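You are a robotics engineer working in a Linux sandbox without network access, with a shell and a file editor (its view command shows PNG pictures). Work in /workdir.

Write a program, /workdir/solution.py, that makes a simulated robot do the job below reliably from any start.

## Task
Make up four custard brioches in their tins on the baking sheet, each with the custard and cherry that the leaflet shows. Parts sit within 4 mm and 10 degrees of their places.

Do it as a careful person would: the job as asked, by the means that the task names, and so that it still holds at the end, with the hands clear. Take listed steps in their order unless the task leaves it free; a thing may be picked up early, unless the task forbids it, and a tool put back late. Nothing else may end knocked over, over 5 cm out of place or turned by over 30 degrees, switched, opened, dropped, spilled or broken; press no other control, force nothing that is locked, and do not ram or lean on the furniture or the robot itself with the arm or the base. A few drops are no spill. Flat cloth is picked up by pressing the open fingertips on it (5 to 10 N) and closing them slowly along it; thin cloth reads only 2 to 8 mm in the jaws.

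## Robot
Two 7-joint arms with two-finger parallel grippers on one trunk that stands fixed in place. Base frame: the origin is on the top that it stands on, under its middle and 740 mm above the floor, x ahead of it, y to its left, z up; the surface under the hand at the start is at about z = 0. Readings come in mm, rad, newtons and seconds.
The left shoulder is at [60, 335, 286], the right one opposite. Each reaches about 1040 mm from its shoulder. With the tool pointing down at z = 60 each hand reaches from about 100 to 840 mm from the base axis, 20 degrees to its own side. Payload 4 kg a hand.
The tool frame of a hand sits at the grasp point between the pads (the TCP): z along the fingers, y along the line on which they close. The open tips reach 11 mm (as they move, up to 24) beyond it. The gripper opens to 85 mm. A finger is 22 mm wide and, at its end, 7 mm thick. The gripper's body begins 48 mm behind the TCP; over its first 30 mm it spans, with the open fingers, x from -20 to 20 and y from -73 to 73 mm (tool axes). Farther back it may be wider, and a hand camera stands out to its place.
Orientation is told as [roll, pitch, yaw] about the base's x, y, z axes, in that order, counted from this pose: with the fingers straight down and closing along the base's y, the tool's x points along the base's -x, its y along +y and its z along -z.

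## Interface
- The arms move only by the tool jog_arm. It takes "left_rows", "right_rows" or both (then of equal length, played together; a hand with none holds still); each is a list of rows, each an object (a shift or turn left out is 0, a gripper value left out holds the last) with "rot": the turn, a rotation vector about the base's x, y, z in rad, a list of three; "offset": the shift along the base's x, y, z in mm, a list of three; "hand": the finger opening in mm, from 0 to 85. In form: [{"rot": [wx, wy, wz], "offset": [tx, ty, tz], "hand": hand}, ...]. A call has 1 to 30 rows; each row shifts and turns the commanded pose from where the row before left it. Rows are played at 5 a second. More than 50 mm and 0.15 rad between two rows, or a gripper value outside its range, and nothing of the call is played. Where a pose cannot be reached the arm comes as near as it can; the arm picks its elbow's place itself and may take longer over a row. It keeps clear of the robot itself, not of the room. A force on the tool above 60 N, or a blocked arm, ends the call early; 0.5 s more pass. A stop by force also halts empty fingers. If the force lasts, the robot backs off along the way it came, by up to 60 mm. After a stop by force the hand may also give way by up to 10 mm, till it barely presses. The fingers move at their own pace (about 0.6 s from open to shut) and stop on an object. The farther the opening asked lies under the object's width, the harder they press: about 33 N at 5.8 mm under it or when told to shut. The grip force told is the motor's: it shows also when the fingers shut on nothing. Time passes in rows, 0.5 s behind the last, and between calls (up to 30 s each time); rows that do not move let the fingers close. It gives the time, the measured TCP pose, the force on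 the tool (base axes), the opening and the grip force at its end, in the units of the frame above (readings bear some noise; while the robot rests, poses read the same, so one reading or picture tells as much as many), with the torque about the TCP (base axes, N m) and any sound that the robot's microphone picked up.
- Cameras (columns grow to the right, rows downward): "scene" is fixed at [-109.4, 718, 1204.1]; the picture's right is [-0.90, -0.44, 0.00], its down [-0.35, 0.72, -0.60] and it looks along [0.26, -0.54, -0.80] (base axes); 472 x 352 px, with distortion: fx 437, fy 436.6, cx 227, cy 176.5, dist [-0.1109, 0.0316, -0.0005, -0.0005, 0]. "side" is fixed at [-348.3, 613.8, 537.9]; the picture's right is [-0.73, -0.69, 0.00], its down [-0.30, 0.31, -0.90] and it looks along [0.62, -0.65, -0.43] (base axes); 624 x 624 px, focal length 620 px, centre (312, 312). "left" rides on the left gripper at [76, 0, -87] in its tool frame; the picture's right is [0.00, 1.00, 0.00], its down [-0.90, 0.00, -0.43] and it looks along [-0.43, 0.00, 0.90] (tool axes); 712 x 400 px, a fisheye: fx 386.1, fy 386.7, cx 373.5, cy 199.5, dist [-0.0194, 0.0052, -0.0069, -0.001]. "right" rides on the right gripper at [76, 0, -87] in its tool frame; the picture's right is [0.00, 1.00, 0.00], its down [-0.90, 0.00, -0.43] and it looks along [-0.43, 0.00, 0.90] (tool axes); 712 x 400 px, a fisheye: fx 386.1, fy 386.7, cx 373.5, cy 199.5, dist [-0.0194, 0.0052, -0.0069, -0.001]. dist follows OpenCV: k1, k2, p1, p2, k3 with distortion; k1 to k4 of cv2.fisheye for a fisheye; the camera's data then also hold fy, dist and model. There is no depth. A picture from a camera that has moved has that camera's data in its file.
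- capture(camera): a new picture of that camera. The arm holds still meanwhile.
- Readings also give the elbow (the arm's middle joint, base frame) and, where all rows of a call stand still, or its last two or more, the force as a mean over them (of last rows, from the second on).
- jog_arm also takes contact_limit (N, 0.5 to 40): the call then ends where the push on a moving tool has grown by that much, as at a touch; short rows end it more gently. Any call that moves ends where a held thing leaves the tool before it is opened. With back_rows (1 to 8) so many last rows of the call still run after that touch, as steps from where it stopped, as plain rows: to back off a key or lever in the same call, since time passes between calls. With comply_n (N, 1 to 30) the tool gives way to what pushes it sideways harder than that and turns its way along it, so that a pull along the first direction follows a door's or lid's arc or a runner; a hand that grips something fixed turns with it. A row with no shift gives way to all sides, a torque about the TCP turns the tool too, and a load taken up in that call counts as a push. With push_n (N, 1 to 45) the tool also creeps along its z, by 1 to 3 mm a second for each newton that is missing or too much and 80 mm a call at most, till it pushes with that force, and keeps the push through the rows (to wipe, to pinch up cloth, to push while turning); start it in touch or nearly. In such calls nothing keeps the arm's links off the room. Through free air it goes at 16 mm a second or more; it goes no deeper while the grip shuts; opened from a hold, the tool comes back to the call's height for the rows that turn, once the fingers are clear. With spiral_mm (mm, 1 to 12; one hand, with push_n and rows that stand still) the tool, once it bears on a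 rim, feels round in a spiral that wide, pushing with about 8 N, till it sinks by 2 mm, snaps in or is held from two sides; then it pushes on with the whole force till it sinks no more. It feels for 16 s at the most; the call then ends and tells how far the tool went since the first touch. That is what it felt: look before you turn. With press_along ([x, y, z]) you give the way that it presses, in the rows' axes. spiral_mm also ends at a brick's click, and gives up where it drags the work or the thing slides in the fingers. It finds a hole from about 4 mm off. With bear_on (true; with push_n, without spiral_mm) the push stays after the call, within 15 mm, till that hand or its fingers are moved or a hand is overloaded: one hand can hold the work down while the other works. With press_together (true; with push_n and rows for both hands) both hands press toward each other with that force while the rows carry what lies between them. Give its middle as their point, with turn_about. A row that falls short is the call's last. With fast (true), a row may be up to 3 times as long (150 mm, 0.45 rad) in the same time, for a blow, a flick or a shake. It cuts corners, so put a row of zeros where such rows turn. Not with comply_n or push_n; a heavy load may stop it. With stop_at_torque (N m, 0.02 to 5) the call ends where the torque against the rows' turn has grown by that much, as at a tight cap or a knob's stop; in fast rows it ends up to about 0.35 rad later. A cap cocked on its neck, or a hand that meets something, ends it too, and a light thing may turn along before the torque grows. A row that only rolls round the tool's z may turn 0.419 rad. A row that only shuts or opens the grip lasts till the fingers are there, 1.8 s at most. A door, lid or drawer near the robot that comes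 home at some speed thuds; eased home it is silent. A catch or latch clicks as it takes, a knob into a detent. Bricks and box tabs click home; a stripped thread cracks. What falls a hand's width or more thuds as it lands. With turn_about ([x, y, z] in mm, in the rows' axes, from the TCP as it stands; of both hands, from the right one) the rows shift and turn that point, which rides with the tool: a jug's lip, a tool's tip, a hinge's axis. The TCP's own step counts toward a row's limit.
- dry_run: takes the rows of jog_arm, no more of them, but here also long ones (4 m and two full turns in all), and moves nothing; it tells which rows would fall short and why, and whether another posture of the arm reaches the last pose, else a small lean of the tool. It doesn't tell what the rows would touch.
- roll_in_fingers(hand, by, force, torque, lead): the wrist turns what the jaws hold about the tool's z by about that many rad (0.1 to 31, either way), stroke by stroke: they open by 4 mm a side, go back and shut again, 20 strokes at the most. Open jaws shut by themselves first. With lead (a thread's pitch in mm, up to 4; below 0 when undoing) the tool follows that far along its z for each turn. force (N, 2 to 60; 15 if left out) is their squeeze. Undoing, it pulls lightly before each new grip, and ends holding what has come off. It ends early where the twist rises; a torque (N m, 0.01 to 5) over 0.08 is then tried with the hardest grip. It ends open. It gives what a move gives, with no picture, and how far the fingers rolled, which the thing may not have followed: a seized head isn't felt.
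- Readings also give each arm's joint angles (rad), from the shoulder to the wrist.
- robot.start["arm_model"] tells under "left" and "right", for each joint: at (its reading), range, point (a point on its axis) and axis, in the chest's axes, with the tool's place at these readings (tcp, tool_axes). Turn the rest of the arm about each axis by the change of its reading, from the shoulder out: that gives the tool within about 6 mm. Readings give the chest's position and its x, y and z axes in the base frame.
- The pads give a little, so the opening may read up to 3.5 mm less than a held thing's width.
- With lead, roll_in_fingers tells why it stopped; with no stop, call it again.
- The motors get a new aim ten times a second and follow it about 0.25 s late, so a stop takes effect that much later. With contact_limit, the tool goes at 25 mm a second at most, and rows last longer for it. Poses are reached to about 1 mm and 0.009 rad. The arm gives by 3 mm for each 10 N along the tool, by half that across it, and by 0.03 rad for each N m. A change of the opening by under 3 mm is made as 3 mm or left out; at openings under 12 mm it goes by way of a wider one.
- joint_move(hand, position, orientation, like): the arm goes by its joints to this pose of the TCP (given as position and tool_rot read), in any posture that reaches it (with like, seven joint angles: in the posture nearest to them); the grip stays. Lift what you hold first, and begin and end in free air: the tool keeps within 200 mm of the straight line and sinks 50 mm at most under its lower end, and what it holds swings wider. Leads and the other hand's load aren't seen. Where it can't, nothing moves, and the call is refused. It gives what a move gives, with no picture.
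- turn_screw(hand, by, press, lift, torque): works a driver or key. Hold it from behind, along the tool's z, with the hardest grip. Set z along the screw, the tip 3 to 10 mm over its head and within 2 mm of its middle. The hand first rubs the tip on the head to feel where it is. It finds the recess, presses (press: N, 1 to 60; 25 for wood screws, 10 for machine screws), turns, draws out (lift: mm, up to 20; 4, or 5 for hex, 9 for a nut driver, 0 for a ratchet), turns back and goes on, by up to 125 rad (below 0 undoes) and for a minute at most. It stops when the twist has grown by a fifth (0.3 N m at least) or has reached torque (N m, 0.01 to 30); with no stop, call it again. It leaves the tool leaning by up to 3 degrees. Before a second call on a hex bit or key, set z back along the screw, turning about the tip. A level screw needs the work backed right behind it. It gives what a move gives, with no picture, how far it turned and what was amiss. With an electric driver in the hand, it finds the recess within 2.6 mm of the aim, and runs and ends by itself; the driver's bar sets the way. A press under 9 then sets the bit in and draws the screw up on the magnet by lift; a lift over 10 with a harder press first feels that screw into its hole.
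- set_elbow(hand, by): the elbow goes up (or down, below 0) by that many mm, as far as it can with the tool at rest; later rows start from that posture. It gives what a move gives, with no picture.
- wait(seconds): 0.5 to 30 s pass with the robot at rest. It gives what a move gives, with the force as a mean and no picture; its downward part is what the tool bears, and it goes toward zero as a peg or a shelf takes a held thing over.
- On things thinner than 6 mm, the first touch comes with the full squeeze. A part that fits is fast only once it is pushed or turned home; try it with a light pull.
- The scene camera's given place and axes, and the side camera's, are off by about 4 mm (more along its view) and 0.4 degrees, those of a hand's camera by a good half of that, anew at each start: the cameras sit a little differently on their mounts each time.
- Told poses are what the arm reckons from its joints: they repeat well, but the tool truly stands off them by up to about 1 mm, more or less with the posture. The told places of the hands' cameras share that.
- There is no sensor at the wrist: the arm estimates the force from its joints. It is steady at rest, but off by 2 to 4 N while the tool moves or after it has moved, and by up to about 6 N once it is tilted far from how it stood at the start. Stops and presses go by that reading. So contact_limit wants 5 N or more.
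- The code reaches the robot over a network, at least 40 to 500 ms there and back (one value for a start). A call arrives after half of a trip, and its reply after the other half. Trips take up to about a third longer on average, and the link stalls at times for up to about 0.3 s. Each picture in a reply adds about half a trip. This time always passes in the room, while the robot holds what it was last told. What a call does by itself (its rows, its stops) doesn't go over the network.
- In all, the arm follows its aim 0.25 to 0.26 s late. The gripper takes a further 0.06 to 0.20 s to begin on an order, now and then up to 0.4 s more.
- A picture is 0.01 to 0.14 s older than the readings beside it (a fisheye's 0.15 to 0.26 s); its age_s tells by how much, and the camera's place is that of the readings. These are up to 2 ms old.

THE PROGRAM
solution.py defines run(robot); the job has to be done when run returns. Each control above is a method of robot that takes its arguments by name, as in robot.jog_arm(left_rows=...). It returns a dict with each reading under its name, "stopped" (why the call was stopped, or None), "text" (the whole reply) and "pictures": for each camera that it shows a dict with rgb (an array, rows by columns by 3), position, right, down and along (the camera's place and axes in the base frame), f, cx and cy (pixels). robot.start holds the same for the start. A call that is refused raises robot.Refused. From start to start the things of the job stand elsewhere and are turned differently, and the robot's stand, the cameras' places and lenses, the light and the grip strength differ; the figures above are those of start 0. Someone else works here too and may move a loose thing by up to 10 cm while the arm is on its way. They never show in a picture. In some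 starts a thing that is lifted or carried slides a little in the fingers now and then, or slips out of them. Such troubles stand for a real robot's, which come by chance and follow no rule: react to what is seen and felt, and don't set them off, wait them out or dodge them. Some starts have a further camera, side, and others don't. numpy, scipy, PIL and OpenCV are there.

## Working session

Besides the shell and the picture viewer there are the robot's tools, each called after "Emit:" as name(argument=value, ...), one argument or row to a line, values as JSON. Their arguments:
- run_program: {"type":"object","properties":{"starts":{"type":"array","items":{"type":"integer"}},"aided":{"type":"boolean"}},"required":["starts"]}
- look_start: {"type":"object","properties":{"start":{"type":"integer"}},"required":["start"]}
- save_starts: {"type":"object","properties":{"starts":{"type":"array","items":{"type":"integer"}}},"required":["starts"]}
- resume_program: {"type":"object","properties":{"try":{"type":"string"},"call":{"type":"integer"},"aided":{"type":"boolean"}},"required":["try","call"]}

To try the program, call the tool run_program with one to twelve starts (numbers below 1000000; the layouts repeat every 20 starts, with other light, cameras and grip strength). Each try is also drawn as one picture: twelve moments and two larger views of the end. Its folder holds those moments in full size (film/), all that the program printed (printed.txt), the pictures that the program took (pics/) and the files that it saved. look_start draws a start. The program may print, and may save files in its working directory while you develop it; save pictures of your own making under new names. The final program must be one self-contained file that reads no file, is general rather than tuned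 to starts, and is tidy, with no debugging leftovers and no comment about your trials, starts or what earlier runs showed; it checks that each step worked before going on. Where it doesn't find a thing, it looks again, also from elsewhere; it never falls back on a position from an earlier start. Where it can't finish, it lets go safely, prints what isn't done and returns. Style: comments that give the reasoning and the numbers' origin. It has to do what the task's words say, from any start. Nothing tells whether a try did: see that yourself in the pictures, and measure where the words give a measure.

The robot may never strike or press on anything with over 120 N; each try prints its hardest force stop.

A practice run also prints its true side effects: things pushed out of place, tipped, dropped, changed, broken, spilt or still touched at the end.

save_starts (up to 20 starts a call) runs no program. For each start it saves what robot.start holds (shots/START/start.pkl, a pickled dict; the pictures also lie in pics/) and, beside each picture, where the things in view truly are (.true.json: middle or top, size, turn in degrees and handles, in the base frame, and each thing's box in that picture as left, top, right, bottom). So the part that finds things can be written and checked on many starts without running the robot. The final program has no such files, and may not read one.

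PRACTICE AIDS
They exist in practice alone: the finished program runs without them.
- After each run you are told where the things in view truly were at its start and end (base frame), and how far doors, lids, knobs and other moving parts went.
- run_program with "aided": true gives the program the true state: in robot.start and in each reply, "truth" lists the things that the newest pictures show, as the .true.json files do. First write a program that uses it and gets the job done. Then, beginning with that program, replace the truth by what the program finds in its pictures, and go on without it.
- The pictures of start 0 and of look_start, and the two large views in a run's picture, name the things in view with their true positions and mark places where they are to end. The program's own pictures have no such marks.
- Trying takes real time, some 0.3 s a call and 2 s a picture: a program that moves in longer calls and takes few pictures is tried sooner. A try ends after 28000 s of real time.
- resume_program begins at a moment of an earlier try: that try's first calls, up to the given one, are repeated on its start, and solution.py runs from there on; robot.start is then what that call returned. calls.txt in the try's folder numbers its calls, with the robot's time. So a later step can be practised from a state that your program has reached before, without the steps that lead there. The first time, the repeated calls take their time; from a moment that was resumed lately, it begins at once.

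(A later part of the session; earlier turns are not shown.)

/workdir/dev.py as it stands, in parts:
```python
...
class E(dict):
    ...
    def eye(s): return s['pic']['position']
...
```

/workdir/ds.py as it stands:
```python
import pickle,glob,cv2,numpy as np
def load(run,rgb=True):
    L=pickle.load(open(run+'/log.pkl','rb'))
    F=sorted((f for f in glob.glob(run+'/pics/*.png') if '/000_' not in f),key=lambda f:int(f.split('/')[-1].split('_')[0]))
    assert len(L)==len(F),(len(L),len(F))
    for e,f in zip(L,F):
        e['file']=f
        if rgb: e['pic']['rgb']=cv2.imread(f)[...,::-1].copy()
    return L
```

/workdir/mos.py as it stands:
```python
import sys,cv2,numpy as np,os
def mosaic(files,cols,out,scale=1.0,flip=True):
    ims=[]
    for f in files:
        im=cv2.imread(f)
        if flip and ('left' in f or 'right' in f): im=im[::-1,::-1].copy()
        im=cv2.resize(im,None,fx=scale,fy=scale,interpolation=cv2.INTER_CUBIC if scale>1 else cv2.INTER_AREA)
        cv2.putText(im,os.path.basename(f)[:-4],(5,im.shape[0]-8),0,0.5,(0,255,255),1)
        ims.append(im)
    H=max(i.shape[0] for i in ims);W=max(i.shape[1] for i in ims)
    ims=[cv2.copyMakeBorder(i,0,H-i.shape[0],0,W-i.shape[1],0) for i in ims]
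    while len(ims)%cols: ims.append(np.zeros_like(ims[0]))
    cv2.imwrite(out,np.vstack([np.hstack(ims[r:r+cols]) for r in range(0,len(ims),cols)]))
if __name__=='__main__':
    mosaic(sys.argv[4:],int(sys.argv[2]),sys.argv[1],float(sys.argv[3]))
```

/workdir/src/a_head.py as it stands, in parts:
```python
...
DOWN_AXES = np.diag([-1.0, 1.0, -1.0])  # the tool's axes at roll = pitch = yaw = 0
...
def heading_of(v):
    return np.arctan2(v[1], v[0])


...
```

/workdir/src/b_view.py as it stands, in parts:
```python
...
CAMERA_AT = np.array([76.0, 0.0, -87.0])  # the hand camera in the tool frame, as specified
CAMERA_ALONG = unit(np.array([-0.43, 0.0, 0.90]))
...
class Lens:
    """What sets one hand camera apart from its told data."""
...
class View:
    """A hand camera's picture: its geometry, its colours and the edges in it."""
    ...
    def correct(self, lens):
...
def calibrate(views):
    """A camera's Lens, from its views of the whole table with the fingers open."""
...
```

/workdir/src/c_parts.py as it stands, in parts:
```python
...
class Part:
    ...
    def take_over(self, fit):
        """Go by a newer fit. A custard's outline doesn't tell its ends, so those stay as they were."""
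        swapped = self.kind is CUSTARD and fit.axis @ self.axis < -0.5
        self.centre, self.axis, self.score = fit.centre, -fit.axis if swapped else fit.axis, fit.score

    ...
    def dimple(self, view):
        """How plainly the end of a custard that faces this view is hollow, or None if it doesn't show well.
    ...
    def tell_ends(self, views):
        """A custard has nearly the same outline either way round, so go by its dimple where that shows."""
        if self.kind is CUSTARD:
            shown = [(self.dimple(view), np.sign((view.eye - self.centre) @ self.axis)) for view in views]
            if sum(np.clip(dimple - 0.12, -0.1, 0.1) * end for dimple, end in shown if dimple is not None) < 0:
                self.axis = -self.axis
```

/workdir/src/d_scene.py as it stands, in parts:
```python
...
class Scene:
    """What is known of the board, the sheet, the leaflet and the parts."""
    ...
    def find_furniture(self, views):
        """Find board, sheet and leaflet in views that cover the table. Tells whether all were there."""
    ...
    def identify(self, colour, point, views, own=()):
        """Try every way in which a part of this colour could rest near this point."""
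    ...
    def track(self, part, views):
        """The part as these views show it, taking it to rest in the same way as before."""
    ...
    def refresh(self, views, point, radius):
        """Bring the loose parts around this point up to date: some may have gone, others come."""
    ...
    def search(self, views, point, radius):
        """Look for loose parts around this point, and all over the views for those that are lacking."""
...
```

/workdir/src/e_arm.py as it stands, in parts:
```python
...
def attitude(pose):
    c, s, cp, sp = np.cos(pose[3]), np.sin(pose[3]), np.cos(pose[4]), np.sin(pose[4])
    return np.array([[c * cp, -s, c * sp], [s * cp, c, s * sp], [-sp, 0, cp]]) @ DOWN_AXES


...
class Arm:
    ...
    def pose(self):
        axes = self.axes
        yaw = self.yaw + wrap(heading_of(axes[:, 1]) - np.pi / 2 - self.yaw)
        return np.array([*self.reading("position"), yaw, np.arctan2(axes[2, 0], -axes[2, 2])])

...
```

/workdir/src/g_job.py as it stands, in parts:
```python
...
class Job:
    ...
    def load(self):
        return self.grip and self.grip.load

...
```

View /tmp/end025.png

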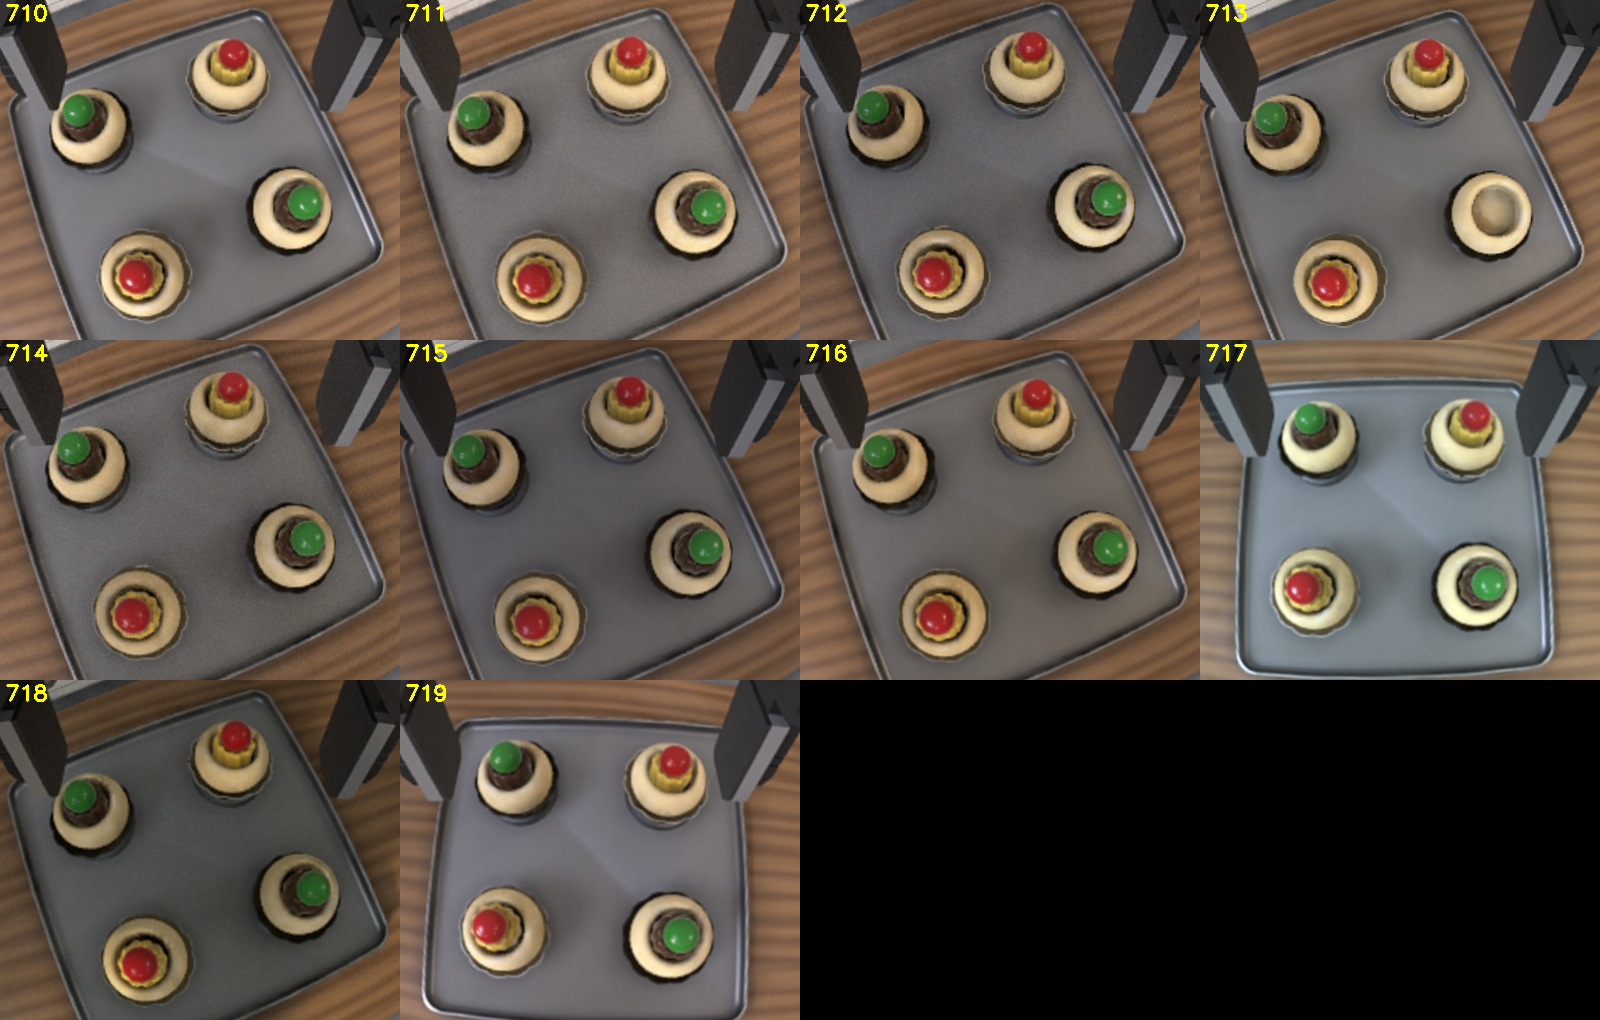

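```bash
cd /workdir && awk '{print $4}' runs/025_start713/calls.txt | tr '\n' ' ' | sed 's/jog_arm/j/g; s/dry_run/d/g; s/capture/c/g; s/ //g' | fold -w 200 | tail -4; echo; cat src/e_arm.py; cat t28.py; grep -n "chocolate custard@\[16" runs/023_start633/log.txt | cut -c1-220 | head -20
```

```text
twaitwaitjjwaitwaitwaitjjwaitwaitwaitjddjcdjjjjjdjcdjjjjwaitwaitwaitjjwaitwaitwaitjjwaitwaitwaitjjwaitwaitwaitjjwaitwaitwaitjddjcdjjjjjjjcdjjcdjcdjcdjcdjjjjjwaitwaitwaitjwaitwaitwaitddjwaitwaitwaitcdj
jwaitwaitwaitjjjwaitwaitwaitjjjcdjjcdjjjjjwaitwaitwaitjddjwaitwaitwaitcdjjjjjcdjjcdjjjjwaitwaitwaitjddjcdjwaitwaitwaitjwaitwaitwaitjjjjjjcdjjcdjcdjcdjcdjjcdjjcdjcdjcdjcdjcdjcdjcdjjcdjjcdjcdjcdjcdjcdjc
djcdjjcdjjcdjcdjcdjcdjcdjcdjcdjjcdjjcdjcdjcdjcdjcdjcdjcdjjcdjjcdjcdjcdjcdjcdjcdjcdjjcdjjcdjcdjcdjcdjcdjcdjcdjjcdjjcdjcdjcdjcdjcdjcdjcdjjcdjjcdjcdjcdjcdjcdjcdjcdjjjjjwaitwaitwaitjddjjcdjwaitwaitwaitjjj
jjjcjjdjjcdjjjjjwaitwaitwaitjwaitwaitwaitcddjwaitwaitwaitjwaitwaitwaitcdjjwaitwaitwaitjjjcdjjcdjjjjwaitwaitwaitjwaitwaitwaitddjjwaitwaitwaitcdjjjjwaitwaitwaitcjcdjjcdjcdjcj


# ---------------------------------------------------------------------------------------- the arms
#
# A pose is (x, y, z, yaw, pitch) of the TCP. With no roll the jaws always close along a level line,
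# so whatever they hold can be tipped by the pitch alone. Pitch above 0 brings the camera uppermost.

WRIST, UPPER_ARM, FOREARM = 309.5, 420.8, 314.3  # from robot.start["arm_model"]


class Setback(Exception):
    """A step has not worked; the job takes stock and tries again."""


class NoGrip(Setback):
    """The fingers can't get at a part as it lies."""


def attitude(pose):
    c, s, cp, sp = np.cos(pose[3]), np.sin(pose[3]), np.cos(pose[4]), np.sin(pose[4])
    return np.array([[c * cp, -s, c * sp], [s * cp, c, s * sp], [-sp, 0, cp]]) @ DOWN_AXES


def pose_with(local, point, yaw, pitch):
    """The pose that puts this point of the tool frame at that point of the room."""
    pose = np.array([0, 0, 0, yaw, pitch], float)
    pose[:3] = point - attitude(pose) @ local
    return pose


def shifted(pose, by):
    return pose + [*by, 0, 0]


def with_height(pose, z):
    return np.array([*pose[:2], z, *pose[3:]])


def apart(a, b, any_turn=False):
    """The distance between two poses, with 0.01 rad counting as 1 mm."""
    yaw = wrap(a[3] - b[3]) if any_turn else a[3] - b[3]
    return np.linalg.norm([*(a - b)[:3], 100 * yaw, 100 * (a[4] - b[4])])


def spaced(poses, step):
    """The line through these poses in rows of at most `step` mm and 0.13 rad, the first left out."""
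    rows = []
    for a, b in zip(poses, poses[1:]):
        count = int(np.ceil(max(np.linalg.norm((b - a)[:3]) / step, np.linalg.norm((b - a)[3:]) / 0.13, 1)))
        rows += list(np.linspace(a, b, count + 1)[1:])
    return rows


class Arm:
    def __init__(self, robot, readings, name):
        self.robot, self.readings, self.name = robot, readings, name
        self.side = 1 if name == "left" else -1
        self.shoulder = SHOULDER * [1, self.side, 1]
        self.rest = np.array([340, 570 * self.side, 200, 0.5 * self.side, 0])  # out of the other's way
        self.lens = Lens(np.zeros(6), np.zeros(2))
        self.yaw = 0.0  # the yaw last asked for: readings alone don't tell a half turn from its opposite

    def reading(self, what):
        return np.array(self.readings[f"{self.name}_{what}"], float)

    @property
    def axes(self):
        return Rotation.from_euler("xyz", self.reading("tool_rot")).as_matrix() @ DOWN_AXES

    @property
    def pose(self):
        axes = self.axes
        yaw = self.yaw + wrap(heading_of(axes[:, 1]) - np.pi / 2 - self.yaw)
        return np.array([*self.reading("position"), yaw, np.arctan2(axes[2, 0], -axes[2, 2])])

    @property
    def opening(self):
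        return float(np.clip(self.reading("grip_width"), 0, 85))

    @property
    def resting(self):
        return np.linalg.norm((self.pose - self.rest)[:3]) < 30

    @property
    def elbow_out(self):
        """The posture that `reaches` describes: upper arm leaning forward, elbow to the outside."""
        joints = self.reading("joint angles")
        return joints[1] > 0.1 and joints[2] < 0.2

    def wrist(self, pose):
        return pose[:3] - WRIST * attitude(pose)[:, 2] - self.shoulder

    def reaches(self, pose):
        """A quick estimate, to sort out poses before dry_run is asked."""
        wrist = self.wrist(pose)
        span = np.linalg.norm(wrist)
        if not 247 < span < 716:  # the elbow's range gives 240 to 725
            return False
        # Were the upper arm to pass the vertical, the shoulder would spin round onto its stop.
        bend = np.arccos((UPPER_ARM ** 2 + span ** 2 - FOREARM ** 2) / (2 * UPPER_ARM * span))
        rise = np.arcsin(wrist[2] / span) + bend
        # The last joint leaves about 1 rad of turn inward from the arm's heading and 5 outward.
        return rise < 1.48 and -1.0 < self.side * (pose[3] - heading_of(wrist)) < 5.0

    def at_ease(self, pose):
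        """Well inside the elbow's range, so that poses near this one are in reach too."""
        return 300 < np.linalg.norm(self.wrist(pose)) < 690

    def strain(self, pose):
        """A cost for being near the ends of the elbow's and the last joint's ranges."""
        wrist = self.wrist(pose)
        twist = self.side * (pose[3] - heading_of(wrist))
        return ramp(abs(np.linalg.norm(wrist) - 480), 160, 230) + 0.06 * (twist - 0.6) ** 2 + ramp(twist, -0.3, -1.0)

    def across(self, start, goal):
        """Poses from one to the other. The wrist goes straight, but bends out round the shoulder."""
        a, b = self.wrist(start)[:2], self.wrist(goal)[:2]
        nearest = min(np.linalg.norm(a), np.linalg.norm(b), 320)
        count = int(max(np.linalg.norm(b - a) / 16, np.linalg.norm((goal - start)[:3]) / 16,
                        np.linalg.norm((goal - start)[3:]) / 0.06)) + 2
        poses = np.linspace(start, goal, count)
        for pose, wrist in zip(poses, np.linspace(a, b, count)):
            pose[:2] += wrist * max(1, nearest / np.linalg.norm(wrist)) - self.wrist(pose)[:2]
        return poses

    def rows(self, poses):
        """Rows count from the pose as read, so that what was missed before is made up."""
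        rows, at, axes = [], self.reading("position"), self.axes
        for pose in poses:
            turned = attitude(pose)
            rows.append({"offset": (pose[:3] - at).tolist(),
                         "rot": Rotation.from_matrix(turned @ axes.T).as_rotvec().tolist()})
            at, axes = pose[:3], turned
        return rows

    def jog(self, rows, **options):
        self.readings.update(self.robot.jog_arm(**{f"{self.name}_rows": rows}, **options))
        return self.readings["stopped"]

    def can_follow(self, poses):
        """Ask the robot, with the 30 rows that it takes spread over these poses."""
        some = [poses[k] for k in np.unique(np.linspace(len(poses) - 1, 0, 30).round().astype(int))]
        try:
            return "fall short" not in self.robot.dry_run(**{f"{self.name}_rows": self.rows(some)})["text"]
        except self.robot.Refused:
            return False

    def follow(self, poses, step=40, opening=None, **options):
        """Go through these poses and come to rest. Tells whether the last one was reached."""
        ahead, false_alarms = spaced([self.pose, *poses, poses[-1]], step), 0
        while ahead:
            now = ahead[:26]
            rows = self.rows(spaced([self.pose, now[0]], step + 8) + now[1:])[:30]
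            if opening is not None:
                rows[0]["hand"] = float(opening)
            stopped = self.jog(rows, **options)
            if stopped:
                now = now[:1 + np.argmin([apart(self.pose, pose, any_turn=True) for pose in now])]
            self.yaw, ahead = now[-1][3], ahead[len(now):]
            if stopped:
                # So light a grip is now and then taken for none, while the thing is still there.
                false_alarms += 1
                if "left the tool" not in stopped or false_alarms > 5 or not self.feels_load():
                    return False
                ahead = ahead or [poses[-1]]
            elif apart(self.pose, now[-1]) > 12:
                return False
        return True

    def trim(self, pose):
        """Take out the last millimetre that a long move leaves."""
        for _ in range(2):
            if np.linalg.norm((self.pose - pose)[:3]) > 0.4:
                self.follow([pose])

    def set_opening(self, opening):
        self.jog([{"hand": float(opening)}, {}])

    def firmness(self):
        """The grip force as a mean of four readings; on soft things single ones scatter by 0.35 N."""
        forces = [self.reading("grip_force")]
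        while len(forces) < 4:
            self.readings.update(self.robot.wait(seconds=0.5))
            forces.append(self.reading("grip_force"))
        return np.mean(forces)

    def feels_load(self):
        """Empty jaws read 0.1 N on average and 0.3 N at most."""
        return self.reading("grip_force") > 0.45 or self.firmness() > 0.22

    def pinch(self, kind):
        """Close a little farther each time till the grip will carry this kind of part. Tells whether it does."""
        for extra in (0.0, 0.2, 0.4, 0.7, 1.2, 1.8, 2.5, 3.2):
            self.set_opening(kind.squeeze - extra)
            if self.firmness() >= kind.firm:
                return True
            self.set_opening(kind.squeeze + 6)  # the gripper makes no changes under 3 mm
        return False

    def look(self):
        picture = self.robot.capture(camera=self.name)["pictures"][self.name]
        return View(picture, self.reading("position"), self.axes, self.opening, self.lens)

    def turn_elbow_out(self):
        """From the resting pose, which is well clear of everything, change to the usual posture."""
        like = [-1.5, 0.8, -1.3, 2.0, 0.8, 1.2, 2.1]  # the joints at the resting pose in that posture
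        try:
            self.readings.update(self.robot.joint_move(hand=self.name, position=self.rest[:3].tolist(),
                                                       orientation=[0.0, 0.0, float(self.rest[3])], like=like))
            self.yaw = self.rest[3]
        except self.robot.Refused:
            pass  # the other postures work too, with less reach
# offline: realistic tipped parts all round the board's edge
from t27 import *
CASES={'cus':('chocolate',np.pi/2,(15,34)),'cus-':('chocolate',-np.pi/2,(15,34)),'cusup':('chocolate',np.pi,(14,36)),'cus0':('chocolate',0,(14,30)),'tin':('black',1.13,(19,24)),'prop':('silver',None,(11,18)),'dough':('dough',1.1,(19,32))}
def case(name,n):
    rng=np.random.default_rng(n);colour,tilt,span=CASES[name];kind=KINDS[colour]
    runs=sorted(glob.glob('runs/007_start*'));run=runs[n%len(runs)]
    S=scene_of(run);layer=[TIN,DOUGH,CUSTARD,CHERRY].index(kind)
    S.loose=[p for p in S.loose if [TIN,DOUGH,CUSTARD,CHERRY].index(p.kind)>=layer]
    for k in range(4): S.stacks[k]=[S.place(k,c) for c in RECIPES[k][:layer]]
    while True:
        c=np.array([rng.uniform(130,560),rng.uniform(-660,660),0]);o=S.board.outside(c)
        q=abs((c-S.board.centre)@S.board.axes)[:2]-S.board.half
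        if not span[0]<o<span[1] or q.min()>-20 or S.sheet.outside(c)<45: continue
        t=np.radians(np.interp(o,(11,18),(32,23))) if tilt is None else tilt
        axis=np.cos(t)*UP+np.sin(t)*level(S.board.outward(c)+rng.normal(0,.07))
        c[2]=kind.depth(axis);part=Part(colour,c,axis,.8)
        if min(p.gap(c) for p in S.loose)>kind.radius+15 and S.leaflet_gap(part.cloud()).min()>3: break
    S.loose.append(part);R={};arms=[Arm(None,R,x) for x in('left','right')]
    return run,S,Planner(S,arms),arms,R,part,o
if __name__=='__main__':
  for name in sys.argv[2:]:
    bad=0;moves=[]
    for n in range(int(sys.argv[1])):
        run,S,P,arms,R,part,o=case(name,n);at=part.centre.round();az=np.degrees(heading_of(part.axis));lg=S.leaflet_gap(part.cloud()).min()
        out,ok=right(S,P,arms,R,part,S.place(2,part.colour));bad+=not ok;moves.append(len(out))
        if not ok: print('  ',n,run[-3:],at,'az%d'%az,'edge %.0f leaflet %.0f'%(o,lg),out[:3],flush=True)
    print(name,'bad',bad,'moves',np.bincount(moves),flush=True)
16:      chocolate custard@[166.0, -366.8, 12.6] t90 az-173 s0.71
122:    refresh -> dough ball@[150.3, -288.3, 21.2] t61 az-174 s0.80 [true err [0.3, 0.7, -0.8] tilt 62]; chocolate custard@[165.6, -366.9, 12.5] t90 az-173 s0.84 [true err [0.6, 0.1, -0.5] tilt 90] lacking {}
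303: #670 t837 take chocolate custard@[165.6, -366.9, 12.5] t90 az-173 s0.84 chocolate custard@[295.4, -149.9, 58.0] t0 az0 s0.00 True
304:  #670 t837 examine chocolate custard@[165.6, -366.9, 12.5] t90 az-173 s0.84
305:    refresh -> chocolate custard@[166.1, -367.1, 12.5] t90 az-173 s0.84 [true err [1.1, -0.1, -0.5] tilt 90]; red cherry@[240.7, -344.9, 20.3] t0 az92 s0.97 [true err [0.7, 0.1, -0.7] tilt 0] lacking {}
306:    tell_ends -> chocolate custard@[166.2, -367.5, 12.7] t89 az5 s0.81 [true err [1.2, -0.5, -0.3] tilt 90] -9.00/+0.28 -9.00/+0.14 -9.00/-0.03 0.56/+0.84
307:   examine -> chocolate custard@[166.2, -367.5, 12.7] t89 az5 s0.81 [true err [1.2, -0.5, -0.3] tilt 90]
308:   refresh -> chocolate custard@[165.8, -366.6, 12.7] t90 az6 s0.87 [true err [0.8, 0.4, -0.3] tilt 90]; red cherry@[240.7, -344.9, 20.3] t0 az92 s0.97 [true err [0.7, 0.1, -0.7] tilt 0] lacking {}
309:  #690 t865 close_on chocolate custard@[165.8, -366.6, 12.7] t90 az6 s0.87 right [179.13, -365.04, 31.58, 0.11, 0.75] o51 c7.3
```

```bash
cd /workdir && cat t27.py; cat dev.py | head -70; ls runs/025_start713/pics | sed 's/\..*//' | sort -un | tr '\n' ' ' | cut -c1-2500; cat runs/025_start713/pics/$(ls runs/025_start713/pics | grep json | tail -1)
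```

```text
# offline: can a tipped part be righted from anywhere round the board?
from t16 import *
def right(S,P,arms,R,part,place):
    busy=arms[0];out=[]
    for a in arms: setpose(R,a,a.rest)
    for it in range(5):
        g=next(P.grips(part,place,True,busy,.03),None) if part.stands else None
        if g: return out,True
        g=next(P.grips(part,place,False,busy,.03),None)
        if g is None: return out,False
        r=next(P.releases(g,None,P.spots(part,place),part))
        new=g.load.out_of_frame(r.pose[:3],attitude(r.pose));busy=g.arm
        out.append('%s p%.2f>%.2f t%d'%(g.arm.name[0],g.pose[4],r.pose[4],np.degrees(new.tilt)))
        new.axis=tilted(min((0.0,new.kind.lying,np.pi),key=lambda r:abs(r-new.tilt)),heading_of(new.axis))
        new.centre[2]=BOARD_TOP+new.kind.depth(new.axis);part.take_over(new)
    return out,False
if __name__=='__main__':
  rng=np.random.default_rng(int(sys.argv[1]));colour=sys.argv[2];tilt=eval(sys.argv[3]);bad=0;N=int(sys.argv[4])
  runs=sorted(glob.glob('runs/007_start*'));moves=[]
  for n in range(N):
    S=scene_of(runs[n%len(runs)]);R={};arms=[Arm(None,R,x) for x in('left','right')];P=Planner(S,arms);kind=KINDS[colour]
    layer=[TIN,DOUGH,CUSTARD,CHERRY].index(kind)
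    S.loose=[p for p in S.loose if [TIN,DOUGH,CUSTARD,CHERRY].index(p.kind)>=layer]
    for k in range(4): S.stacks[k]=[S.place(k,c) for c in RECIPES[k][:layer]]
    while True:
        axis=np.cos(tilt)*UP+np.sin(tilt)*level(rng.uniform(0,6.3))
        c=np.array([rng.uniform(130,560),rng.uniform(-620,620),0]);o=S.board.outside(c)
        if not (kind.radius+1<o<kind.radius+25 if len(sys.argv)<6 else o<-kind.radius) or S.sheet.outside(c)<35: continue
        c[2]=S.ground(c)+kind.depth(axis);part=Part(colour,c,axis,.8)
        if min(p.gap(c) for p in S.loose)>kind.radius+8 and S.leaflet_gap(c)>40: break
    S.loose.append(part);t=time.time();at=c.round();az=np.degrees(heading_of(axis))
    out,ok=right(S,P,arms,R,part,S.place(2,colour));bad+=not ok;moves.append(len(out))
    if not ok or n<3: print(runs[n%len(runs)][-3:],at,'az%d'%az,'edge %.0f'%o,ok,out,'%.1fs'%(time.time()-t))
  print(colour,sys.argv[3],'bad',bad,'of',N,'moves',np.bincount(moves))
import ds,glob,cv2,numpy as np,pickle,time
src=''.join(open(f).read() for f in sorted(glob.glob('/workdir/src/[a-w]_*.py')))
import os
if not os.path.exists('/workdir/lib.py') or open('/workdir/lib.py').read()!=src: open('/workdir/lib.py','w').write(src)
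from lib import *
def tool(e):
    h=e['cam'];r=e['r'];return np.array(r[h+'_position']),Rotation.from_euler('xyz',r[h+'_tool_rot']).as_matrix()@DOWN_AXES,r[h+'_grip_width']
class E(dict):
    """log entry; e['v'] builds the View on demand (not cached), e.eye/e.px(p) are cheap"""
    def __missing__(s,k):
        if k=='v': return View(dict(s['pic'],rgb=cv2.imread(s['file'])[...,::-1].copy()),*tool(s),s['lens'])
        raise KeyError(k)
    @property
    def eye(s): return s['pic']['position']
    def px(s,p):
        v=View.__new__(View);v.picture=q=s['pic'];v.eye=q['position'];v.axes=np.array([q['right'],q['down'],q['along']]);return v.project(np.array(p,float))
    def shows(s,p,m=25):
        u=s.px(p);return m<u[0]<712-m and m<u[1]<400-m
def views(run,verbose=False,keep=None):
    L=[E(e) for e in ds.load(run,False) if e['cam'] in('left','right')]
    f=run+'/lens.pkl'
    try: M={h:Lens(*m) for h,m in pickle.load(open('/tmp/lens_'+run.split('/')[-1],'rb')).items()}
    except Exception:
        for e in L: e['lens']=Lens(np.zeros(6),np.zeros(2))
        M={h:calibrate([e['v'] for e in [e for e in L if e['cam']==h and tool(e)[2]>60][:6]]) for h in ('left','right')}
        pickle.dump({h:(m.mount,m.cast) for h,m in M.items()},open('/tmp/lens_'+run.split('/')[-1],'wb'))
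    if verbose: print(run[-7:],{h:((m.mount*[1,1,1,1e3,1e3,1e3]).round(1),m.cast.round(2)) for h,m in M.items()})
    for e in L: e['lens']=M[e['cam']]
    return [e for e in L if keep is None or keep(e)]
def draw(v,edges,im=None,S=1,col=(0,255,0)):
    if im is None: im=cv2.resize(v.picture['rgb'][...,::-1],None,fx=S,fy=S,interpolation=cv2.INTER_CUBIC)
    for u in v.project(edges): cv2.circle(im,tuple(((u+0.5)*S).astype(int)),1,col,-1)
    return im
def sheetpic(ims,cols,out):
    ims=list(ims)
    while len(ims)%cols: ims.append(ims[0]*0)
    cv2.imwrite(out,np.vstack([np.hstack(ims[i:i+cols]) for i in range(0,len(ims),cols)]))
000_left 005_left 006_right 009_left 010_right 012_left 013_right 016_left 017_right 019_left 020_right 023_left 024_right 030_right 045_right 057_right 063_left 080_left 088_left 091_left 108_left 119_left 126_right 140_right 150_right 155_right 158_right 161_right 165_right 184_right 196_right 200_right 203_right 206_right 210_right 247_right 260_right 264_right 267_right 271_right 274_right 277_right 281_right 284_right 287_right 290_right 309_right 324_right 365_right 376_right 381_left 384_left 387_left 391_left 424_left 433_left 474_left 484_left 489_right 492_right 495_right 498_right 539_right 549_right 583_right 592_right 596_right 599_right 602_right 605_right 626_right 643_right 647_right 664_right 671_right 676_right 689_right 705_right 709_right 713_right 716_right 719_right 723_right 727_right 730_right 733_right 736_right 739_right 742_right 745_right 749_right 754_right 757_right 760_right 763_right 766_right 769_right 772_right 776_right 780_right 783_right 786_right 789_right 793_right 796_right 799_right 803_right 807_right 810_right 813_right 816_right 819_right 822_right 825_right 829_right 834_right 837_right 840_right 843_right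 846_right 849_right 852_right 856_right 860_right 863_right 866_right 869_right 872_right 875_right 878_right 883_right 887_right 890_right 893_right 896_right 899_right 902_right 905_right 909_right 913_right 916_right 919_right 922_right 925_right 928_right 932_right 947_right 959_right 965_left 980_left 991_left 1001_left 1005_left 1026_left 1035_left 1037_left 1041_left 1044_left 1047_left 
{"position": [369.1, -107.6, 189.1], "right": [0.8648, 0.5022, 0.0], "down": [0.4159, -0.7162, 0.5604], "along": [0.2815, -0.4846, -0.8282], "f": 386.1, "cx": 373.5, "cy": 199.5, "fy": 386.7, "dist": [-0.0194, 0.0052, -0.0069, -0.001], "model": "fisheye", "age_s": 0.255}
```

```bash
cd /workdir && sed -n 1,105p src/b_view.py; sed -n 60,167p src/c_parts.py
```

```text
# ---------------------------------------------------------------------------------------- the hand

CAMERA_AT = np.array([76.0, 0.0, -87.0])  # the hand camera in the tool frame, as specified
CAMERA_ALONG = unit(np.array([-0.43, 0.0, 0.90]))


def tip_reach(opening):
    """How far the tips stand beyond the TCP. They swing on 57 mm links: 24 shut, 11 wide open."""
    return 24.2 - 57.15 + np.sqrt(57.15 ** 2 - (opening / 2 - 5.3) ** 2)


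def finger_blocks(opening):
    """Pad, finger back, knuckle and links of both fingers, each as the corners of a convex block.

    The pad is the specified 22 x 7 mm; the rest is traced from the hand camera's view of it.
    """
    y, z = opening / 2, tip_reach(opening)
    sections = [
        (11.0, [(y, z), (y + 7, z), (y + 7, z - 38), (y, z - 38)]),
        (7.0, [(y + 7, z - 4), (y + 12, z - 12), (y + 14, z - 38), (y + 7, z - 38)]),
        (19.5, [(y + 2, z - 43), (y + 7, z - 38), (y + 13, z - 42), (22, -66), (5, -66)]),
        (14.0, [(y + 7, z - 38), (y + 27, z - 42), (y + 32, z - 49), (56, -70), (38, -70)]),
    ]
    return [np.array([(sx * half, sy * a, b) for a, b in outline for sx in (-1, 1)])
            for half, outline in sections for sy in (-1, 1)]


@lru_cache(None)
def hand_cloud(*openings):
    """Points all over the hand in the tool frame, and the extra room that each of them is given.

    The blocks behind the fingers are traced from side views and so are known less well.
    """
    def box(x, y, z):
        return np.array(list(itertools.product(x, y, z)), float)

    camera = CAMERA_AT + box((-14, 14), (-14, 14), (-28, 1)) @ turn([0, np.arcsin(CAMERA_ALONG[0]), 0]).T
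    blocks = [(block, 0.0 if k < 4 else 1.5) for opening in openings for k, block in enumerate(finger_blocks(opening))]
    blocks += [(block, 5.0) for block in (
        box((-20, 20), (-70, 70), (-98, -55)),  # the body with its links
        box((-62, 40), (-25, 25), (-130, -85)),  # its base with the plug
        np.vstack([circle(47, -110, 8), circle(47, -330, 8)]),  # the wrist
        box((30, 82), (-45, 45), (-165, -140)),  # the wrist's own sensor bar
        camera)]
    points, extra = [], []
    for block, margin in blocks:
        cell = 4.0 + 2 * margin
        filled = np.vstack([np.linspace(a, b, int(np.linalg.norm(a - b) / cell) + 2)
                            for a, b in itertools.combinations(block, 2)])
        filled = np.vstack([block, filled[np.unique(np.round(filled / cell), axis=0, return_index=True)[1]]])
        points.append(filled), extra.append(np.full(len(filled), margin))
    return np.vstack(points), np.concatenate(extra)


# ---------------------------------------------------------------------------------------- pictures

@dataclass
class Lens:
    """What sets one hand camera apart from its told data."""
    mount: np.ndarray  # a shift and a turn, in the tool's axes
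    cast: np.ndarray  # its log R/G and log G/B for grey things


class View:
    """A hand camera's picture: its geometry, its colours and the edges in it."""

    def __init__(self, picture, tool_at, tool_axes, opening, lens):
        self.picture, self.opening = picture, opening
        self.tool_at, self.tool_axes = tool_at, tool_axes
        self.rgb = cv2.GaussianBlur(picture["rgb"].astype(np.float32), (0, 0), 0.8)
        self.correct(lens)

    def correct(self, lens):
        p = self.picture
        self.eye = p["position"] + self.tool_axes @ lens.mount[:3]
        self.axes = np.array([p["right"], p["down"], p["along"]]) @ turn(self.tool_axes @ lens.mount[3:]).T
        hidden = np.zeros(p["rgb"].shape[:2], np.uint8)
        for block in finger_blocks(self.opening):
            hull = cv2.convexHull(self.project(self.tool_at + block @ self.tool_axes.T).round().astype(np.int32))
            cv2.fillConvexPoly(hidden, hull, 1)
        self.clear = cv2.dilate(hidden, np.ones((7, 7), np.uint8)) == 0
        self._balance(lens.cast)
        self._maps = {}

    def ratios(self):
        """Log R/G, log G/B and log brightness: shade changes only the last."""
        log = np.log(cv2.GaussianBlur(self.rgb, (0, 0), 0.75) + 6)
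        return log[..., 0] - log[..., 1], log[..., 1] - log[..., 2], log.mean(axis=2)

    def _balance(self, cast):
        """Brightness, hue and tint, with the board as the reference.

        The board is the commonest warm colour in every view. Against the grey table its ratios are
        R/G = e^0.27 and G/B = e^0.28, which takes out each picture's exposure and local light.
        """
        red, yellow, light = self.ratios()
        red, yellow = red - float(cast[0]), yellow - float(cast[1])
        wood = self.clear & (red > 0.15) & (red < 0.5) & (yellow > 0.1) & (yellow < 0.5)
        if wood.sum() > 8000:
            red, yellow = red - np.median(red[wood]) + 0.27, yellow - np.median(yellow[wood]) + 0.28
            self.light = light - np.median(light[wood])
        else:
            self.light = light - np.median(light[self.clear]) + 0.2  # the grey top is that much lighter
        self.hue = np.degrees(np.arctan2(yellow, red))
        self.tint = np.hypot(red, yellow)
    def kind(self):
        return KINDS[self.colour]

    @property
    def tilt(self):
        return np.arccos(np.clip(self.axis[2], -1, 1))

    @property
    def stands(self):
        """Upright enough to be set into its seat as it is, with the wrist making up the rest."""
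        return self.tilt < 0.26 or self.kind is CHERRY

    def moved(self, centre, axis):
        return Part(self.colour, np.array(centre, float), np.array(axis, float), self.score)

    def in_frame(self, at, axes):
        return self.moved((self.centre - at) @ axes, self.axis @ axes)

    def out_of_frame(self, at, axes):
        return self.moved(at + axes @ self.centre, axes @ self.axis)

    def take_over(self, fit):
        """Go by a newer fit. A custard's outline doesn't tell its ends, so those stay as they were."""
        swapped = self.kind is CUSTARD and fit.axis @ self.axis < -0.5
        self.centre, self.axis, self.score = fit.centre, -fit.axis if swapped else fit.axis, fit.score

    def cloud(self):
        return self.centre + self.kind.cloud @ frame_about(self.axis).T

    def gap(self, points):
        """About how far these points are from it; below zero inside it or its hollow."""
        q = points - self.centre
        z = q @ self.axis
        off_axis = np.sqrt(np.maximum(np.sum(q * q, axis=-1) - z * z, 0))
        return corner_gap(off_axis - np.interp(z, self.kind.heights, self.kind.radii), abs(z) - self.kind.half)

    def through_lip(self, points, eye):
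        """Which lines of sight pass through the opening of its hollow."""
        radius, height = self.kind.lip
        middle, sight = self.centre + height * self.axis, eye - points
        share = (middle - points) @ self.axis / np.maximum(sight @ self.axis, 1e-6)
        return np.linalg.norm(points + share[:, None] * sight - middle, axis=1) < radius - 1

    def hides(self, points, eye):
        sight = unit(eye - points)
        nearest = np.sum((self.centre - points) * sight, axis=1)
        along = np.maximum(nearest[:, None] + np.linspace(-1, 1, 15) * self.kind.radius, 1.5)
        blocked = self.gap(points[:, None] + along[..., None] * sight[:, None]).min(axis=1) < 1.0
        return blocked & ~((self.gap(points) < 1.0) & self.through_lip(points, eye))

    def edges(self, view):
        """Its silhouette and, where they show, the lip of its hollow and the edge of a tin's floor."""
        kind, eye, axes = self.kind, view.eye, frame_about(self.axis)
        size = kind.radius * view.picture["f"] / np.linalg.norm(self.centre - eye)
        count = int(np.clip(2 * size, 20, 60))  # a point every three pixels
        points, normals = silhouette(self.cloud(), eye, count)
        groups = [(points, normals, True, 0)]
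        rings = {TIN: [(*kind.lip, 0), (kind.radii[0], 1 - kind.half, 0)], DOUGH: [(*kind.lip, 1)]}.get(kind, [])
        if unit(eye - self.centre - kind.lip[1] * self.axis) @ self.axis > 0.25:
            for radius, height, lighter in rings:
                outward = circle(1.0, 0.0, 2 * count // 3) @ axes.T
                ring = self.centre + radius * outward + height * self.axis
                keep = np.min(np.sum((points[None] - ring[:, None]) * normals, axis=2), axis=1) > 2.0
                if height < 0:
                    keep &= self.through_lip(ring, eye)
                across = across_sight(ring, np.cross(self.axis, outward), outward, eye)
                groups.append((ring[keep], across[keep], False, lighter))
        # Silver mirrors its surroundings, so it has no colour to go by; chocolate is near the wood's.
        return Edges.joined(groups, "" if self.colour == "silver" else self.colour,
                            faint=0.06 if self.colour in ("silver", "chocolate") else 0.1)

    def fill(self, edges, view):
        """How well points just inside its outline have its colour. Silver may mirror anything but black."""
        wall = np.vstack([self.centre + share * (edges.points[edges.outer] - self.centre) for share in (0.7, 0.85)])
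        if not len(wall):
            return []
        like = view.sample(view.likeness("black" if self.colour == "silver" else self.colour), view.project(wall))[0]
        return 1 - like if self.colour == "silver" else like

    def dimple(self, view):
        """How plainly the end of a custard that faces this view is hollow, or None if it doesn't show well.

        Little light gets into the dimple, so the face darkens toward its middle and has a dark crescent
        just inside its near rim. Together these give 0.18 or more, and the flat foot under 0.08. Neither
        responds to an even slope of light, and taking off some blue leaves the white highlights out.
        """
        toward = unit(view.eye - self.centre)
        end = self.axis * np.sign(self.axis @ toward)
        side, angles = unit(np.cross(end, toward)), np.linspace(-np.pi, np.pi, 49)[1:, None]
        spokes = np.cos(angles) * np.cross(side, end) + np.sin(angles) * side
        radii = np.arange(1.0, 11.0, 0.5)
        pixels = view.project(self.centre + self.kind.half * end + radii[:, None, None] * spokes)
        if end @ toward < 0.72 or np.linalg.norm(view.eye - self.centre) > 230 or not view.sees(pixels).all():
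            return None
        rgb = view.sample(view.rgb, pixels)
        shade = np.log(np.maximum(rgb[..., 0] - 0.6 * rgb[..., 2], 1.0))

        def band(inner, outer, spread=np.pi):
            return shade[(radii >= inner) & (radii <= outer)][:, abs(angles[:, 0]) <= spread].mean()

        return band(8.5, 10) - band(2, 5) + band(9, 10.5, 1.2) + band(1, 4, 1.2) - 2 * band(5, 7.5, 1.2)

    def tell_ends(self, views):
        """A custard has nearly the same outline either way round, so go by its dimple where that shows."""
        if self.kind is CUSTARD:
            shown = [(self.dimple(view), np.sign((view.eye - self.centre) @ self.axis)) for view in views]
            if sum(np.clip(dimple - 0.12, -0.1, 0.1) * end for dimple, end in shown if dimple is not None) < 0:
                self.axis = -self.axis
```

```bash
cd /workdir && cat > raw.py <<'EOF'
# views from an unaided try's pics folder (tool pose is worked back from the camera's)
from dev import *
import json
A=np.array([[0,1,0],[-CAMERA_ALONG[2],0,CAMERA_ALONG[0]],CAMERA_ALONG])
def rawview(run,n,lens=None,opening=85.):
    f=glob.glob(f'{run}/pics/{n:03d}_*.json')[0];p=json.load(open(f))
    for k in('position','right','down','along','dist'): p[k]=np.array(p[k])
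    p['rgb']=cv2.imread(f[:-4]+'png')[...,::-1].copy()
    C=np.array([p['right'],p['down'],p['along']]);T=Rotation.from_matrix(C.T@A).as_matrix()
    v=View(p,p['position']-T@CAMERA_AT,T,opening,lens or Lens(np.zeros(6),np.zeros(2)));v.hand=f.split('_')[-1][:-5];return v
def numbers(run): return sorted(int(f.split('/')[-1][:-5].split('_')[0]) for f in glob.glob(run+'/pics/*.json') if not f.split('/')[-1].startswith('000'))
def rawscene(run):
    V=[rawview(run,n) for n in numbers(run)[:12]];L={}
    for h in('left','right'):
        own=[v for v in V if v.hand==h];L[h]=calibrate(own)
        for v in own: v.correct(L[h])
    S=Scene();assert S.find_furniture(V);S.search(V,S.board.centre,np.inf);return S,L
def setpose(R,a,pose):
    R[a.name+'_position']=pose[:3];R[a.name+'_tool_rot']=Rotation.from_matrix(attitude(pose)@DOWN_AXES.T).as_euler('xyz');R[a.name+'_grip_width']=85.;a.yaw=pose[3]
def desc(p): return '%s %s t%.0f az%.0f s%.2f'%(p,p.centre.round(1),np.degrees(p.tilt),np.degrees(heading_of(p.axis)),p.score)
EOF
cat > t40.py <<'EOF'
from raw import *
run='runs/025_start713'
S,L=rawscene(run)
pickle.dump((S,L),open('/tmp/s713.pkl','wb'))
print(S.board.centre,S.board.heading,S.board.half,S.leaflet.centre)
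for p in S.loose: print(desc(p))
part=[p for p in S.loose if p.colour=='chocolate' and p.centre[0]<200][0]
V=[rawview(run,n,L['right']) for n in (723,727,730,733)]
for v in V: print(v.tool_at.round(),v.eye.round())
S.refresh(V[:3],part.centre,80);print(desc(part))
f=S.identify(part.colour,part.centre,V[:3],[part]);print(desc(f))
if f.score>part.score-.03: part.take_over(f)
part.take_over(S.track(part,V[-3:]));print(desc(part));print([part.dimple(v) for v in V]);part.tell_ends(V);print(desc(part))
pickle.dump((S,L),open('/tmp/s713.pkl','wb'))
EOF
python3 t40.py; python3 mos.py /tmp/m.png 2 1 runs/025_start713/pics/{723,727,730,733}_right.png
```

```text
[ 345.59558966 -102.3452705     0.        ] -0.005201927476665307 [164.1811111  461.33407722] [537.65387291 -68.792124     0.        ]
silver tin [315.6  79.6  24.5] t0 az90 s0.68
silver tin [337.2 356.5  24.5] t0 az-67 s0.71
black tin [457.7 256.5  24.5] t0 az-168 s0.74
black tin [212.1 314.2  24.5] t0 az-61 s0.75
dough ball [ 406.7 -592.2   21.3] t64 az-90 s0.80
dough ball [ 150.4 -291.4   21.3] t62 az-175 s0.88
dough ball [447.  388.8  21.4] t62 az87 s0.85
dough ball [211.2 222.4  32. ] t0 az105 s0.86
vanilla custard [ 506.3 -445.7   23. ] t0 az113 s0.79
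vanilla custard [ 474.6 -262.1   23. ] t0 az-122 s0.76
chocolate custard [ 392.5 -418.    23. ] t0 az100 s0.70
chocolate custard [ 166.1 -369.5   12.8] t90 az4 s0.78
red cherry [ 239.9 -347.3   20.3] t0 az-84 s0.83
red cherry [ 299.5 -282.2   20.3] t0 az-37 s0.87
green cherry [ 239.8 -282.5   20.3] t0 az169 s0.85
green cherry [ 300.  -347.4   20.3] t0 az-92 s0.90
[ 174. -367.   84.] [ 274. -358.  129.]
[ 248. -365.  145.] [ 235. -334.  250.]
[ 192. -412.  139.] [ 187. -401.  249.]
[ 128. -440.  137.] [ 124. -429.  247.]
chocolate custard [ 165.1 -367.7   12.5] t90 az5 s0.81
chocolate custard [ 165.1 -367.7   12.5] t90 az-175 s0.81
chocolate custard [ 165.4 -367.9   12.8] t91 az6 s0.79
[None, None, None, None]
chocolate custard [ 165.4 -367.9   12.8] t91 az6 s0.79
```

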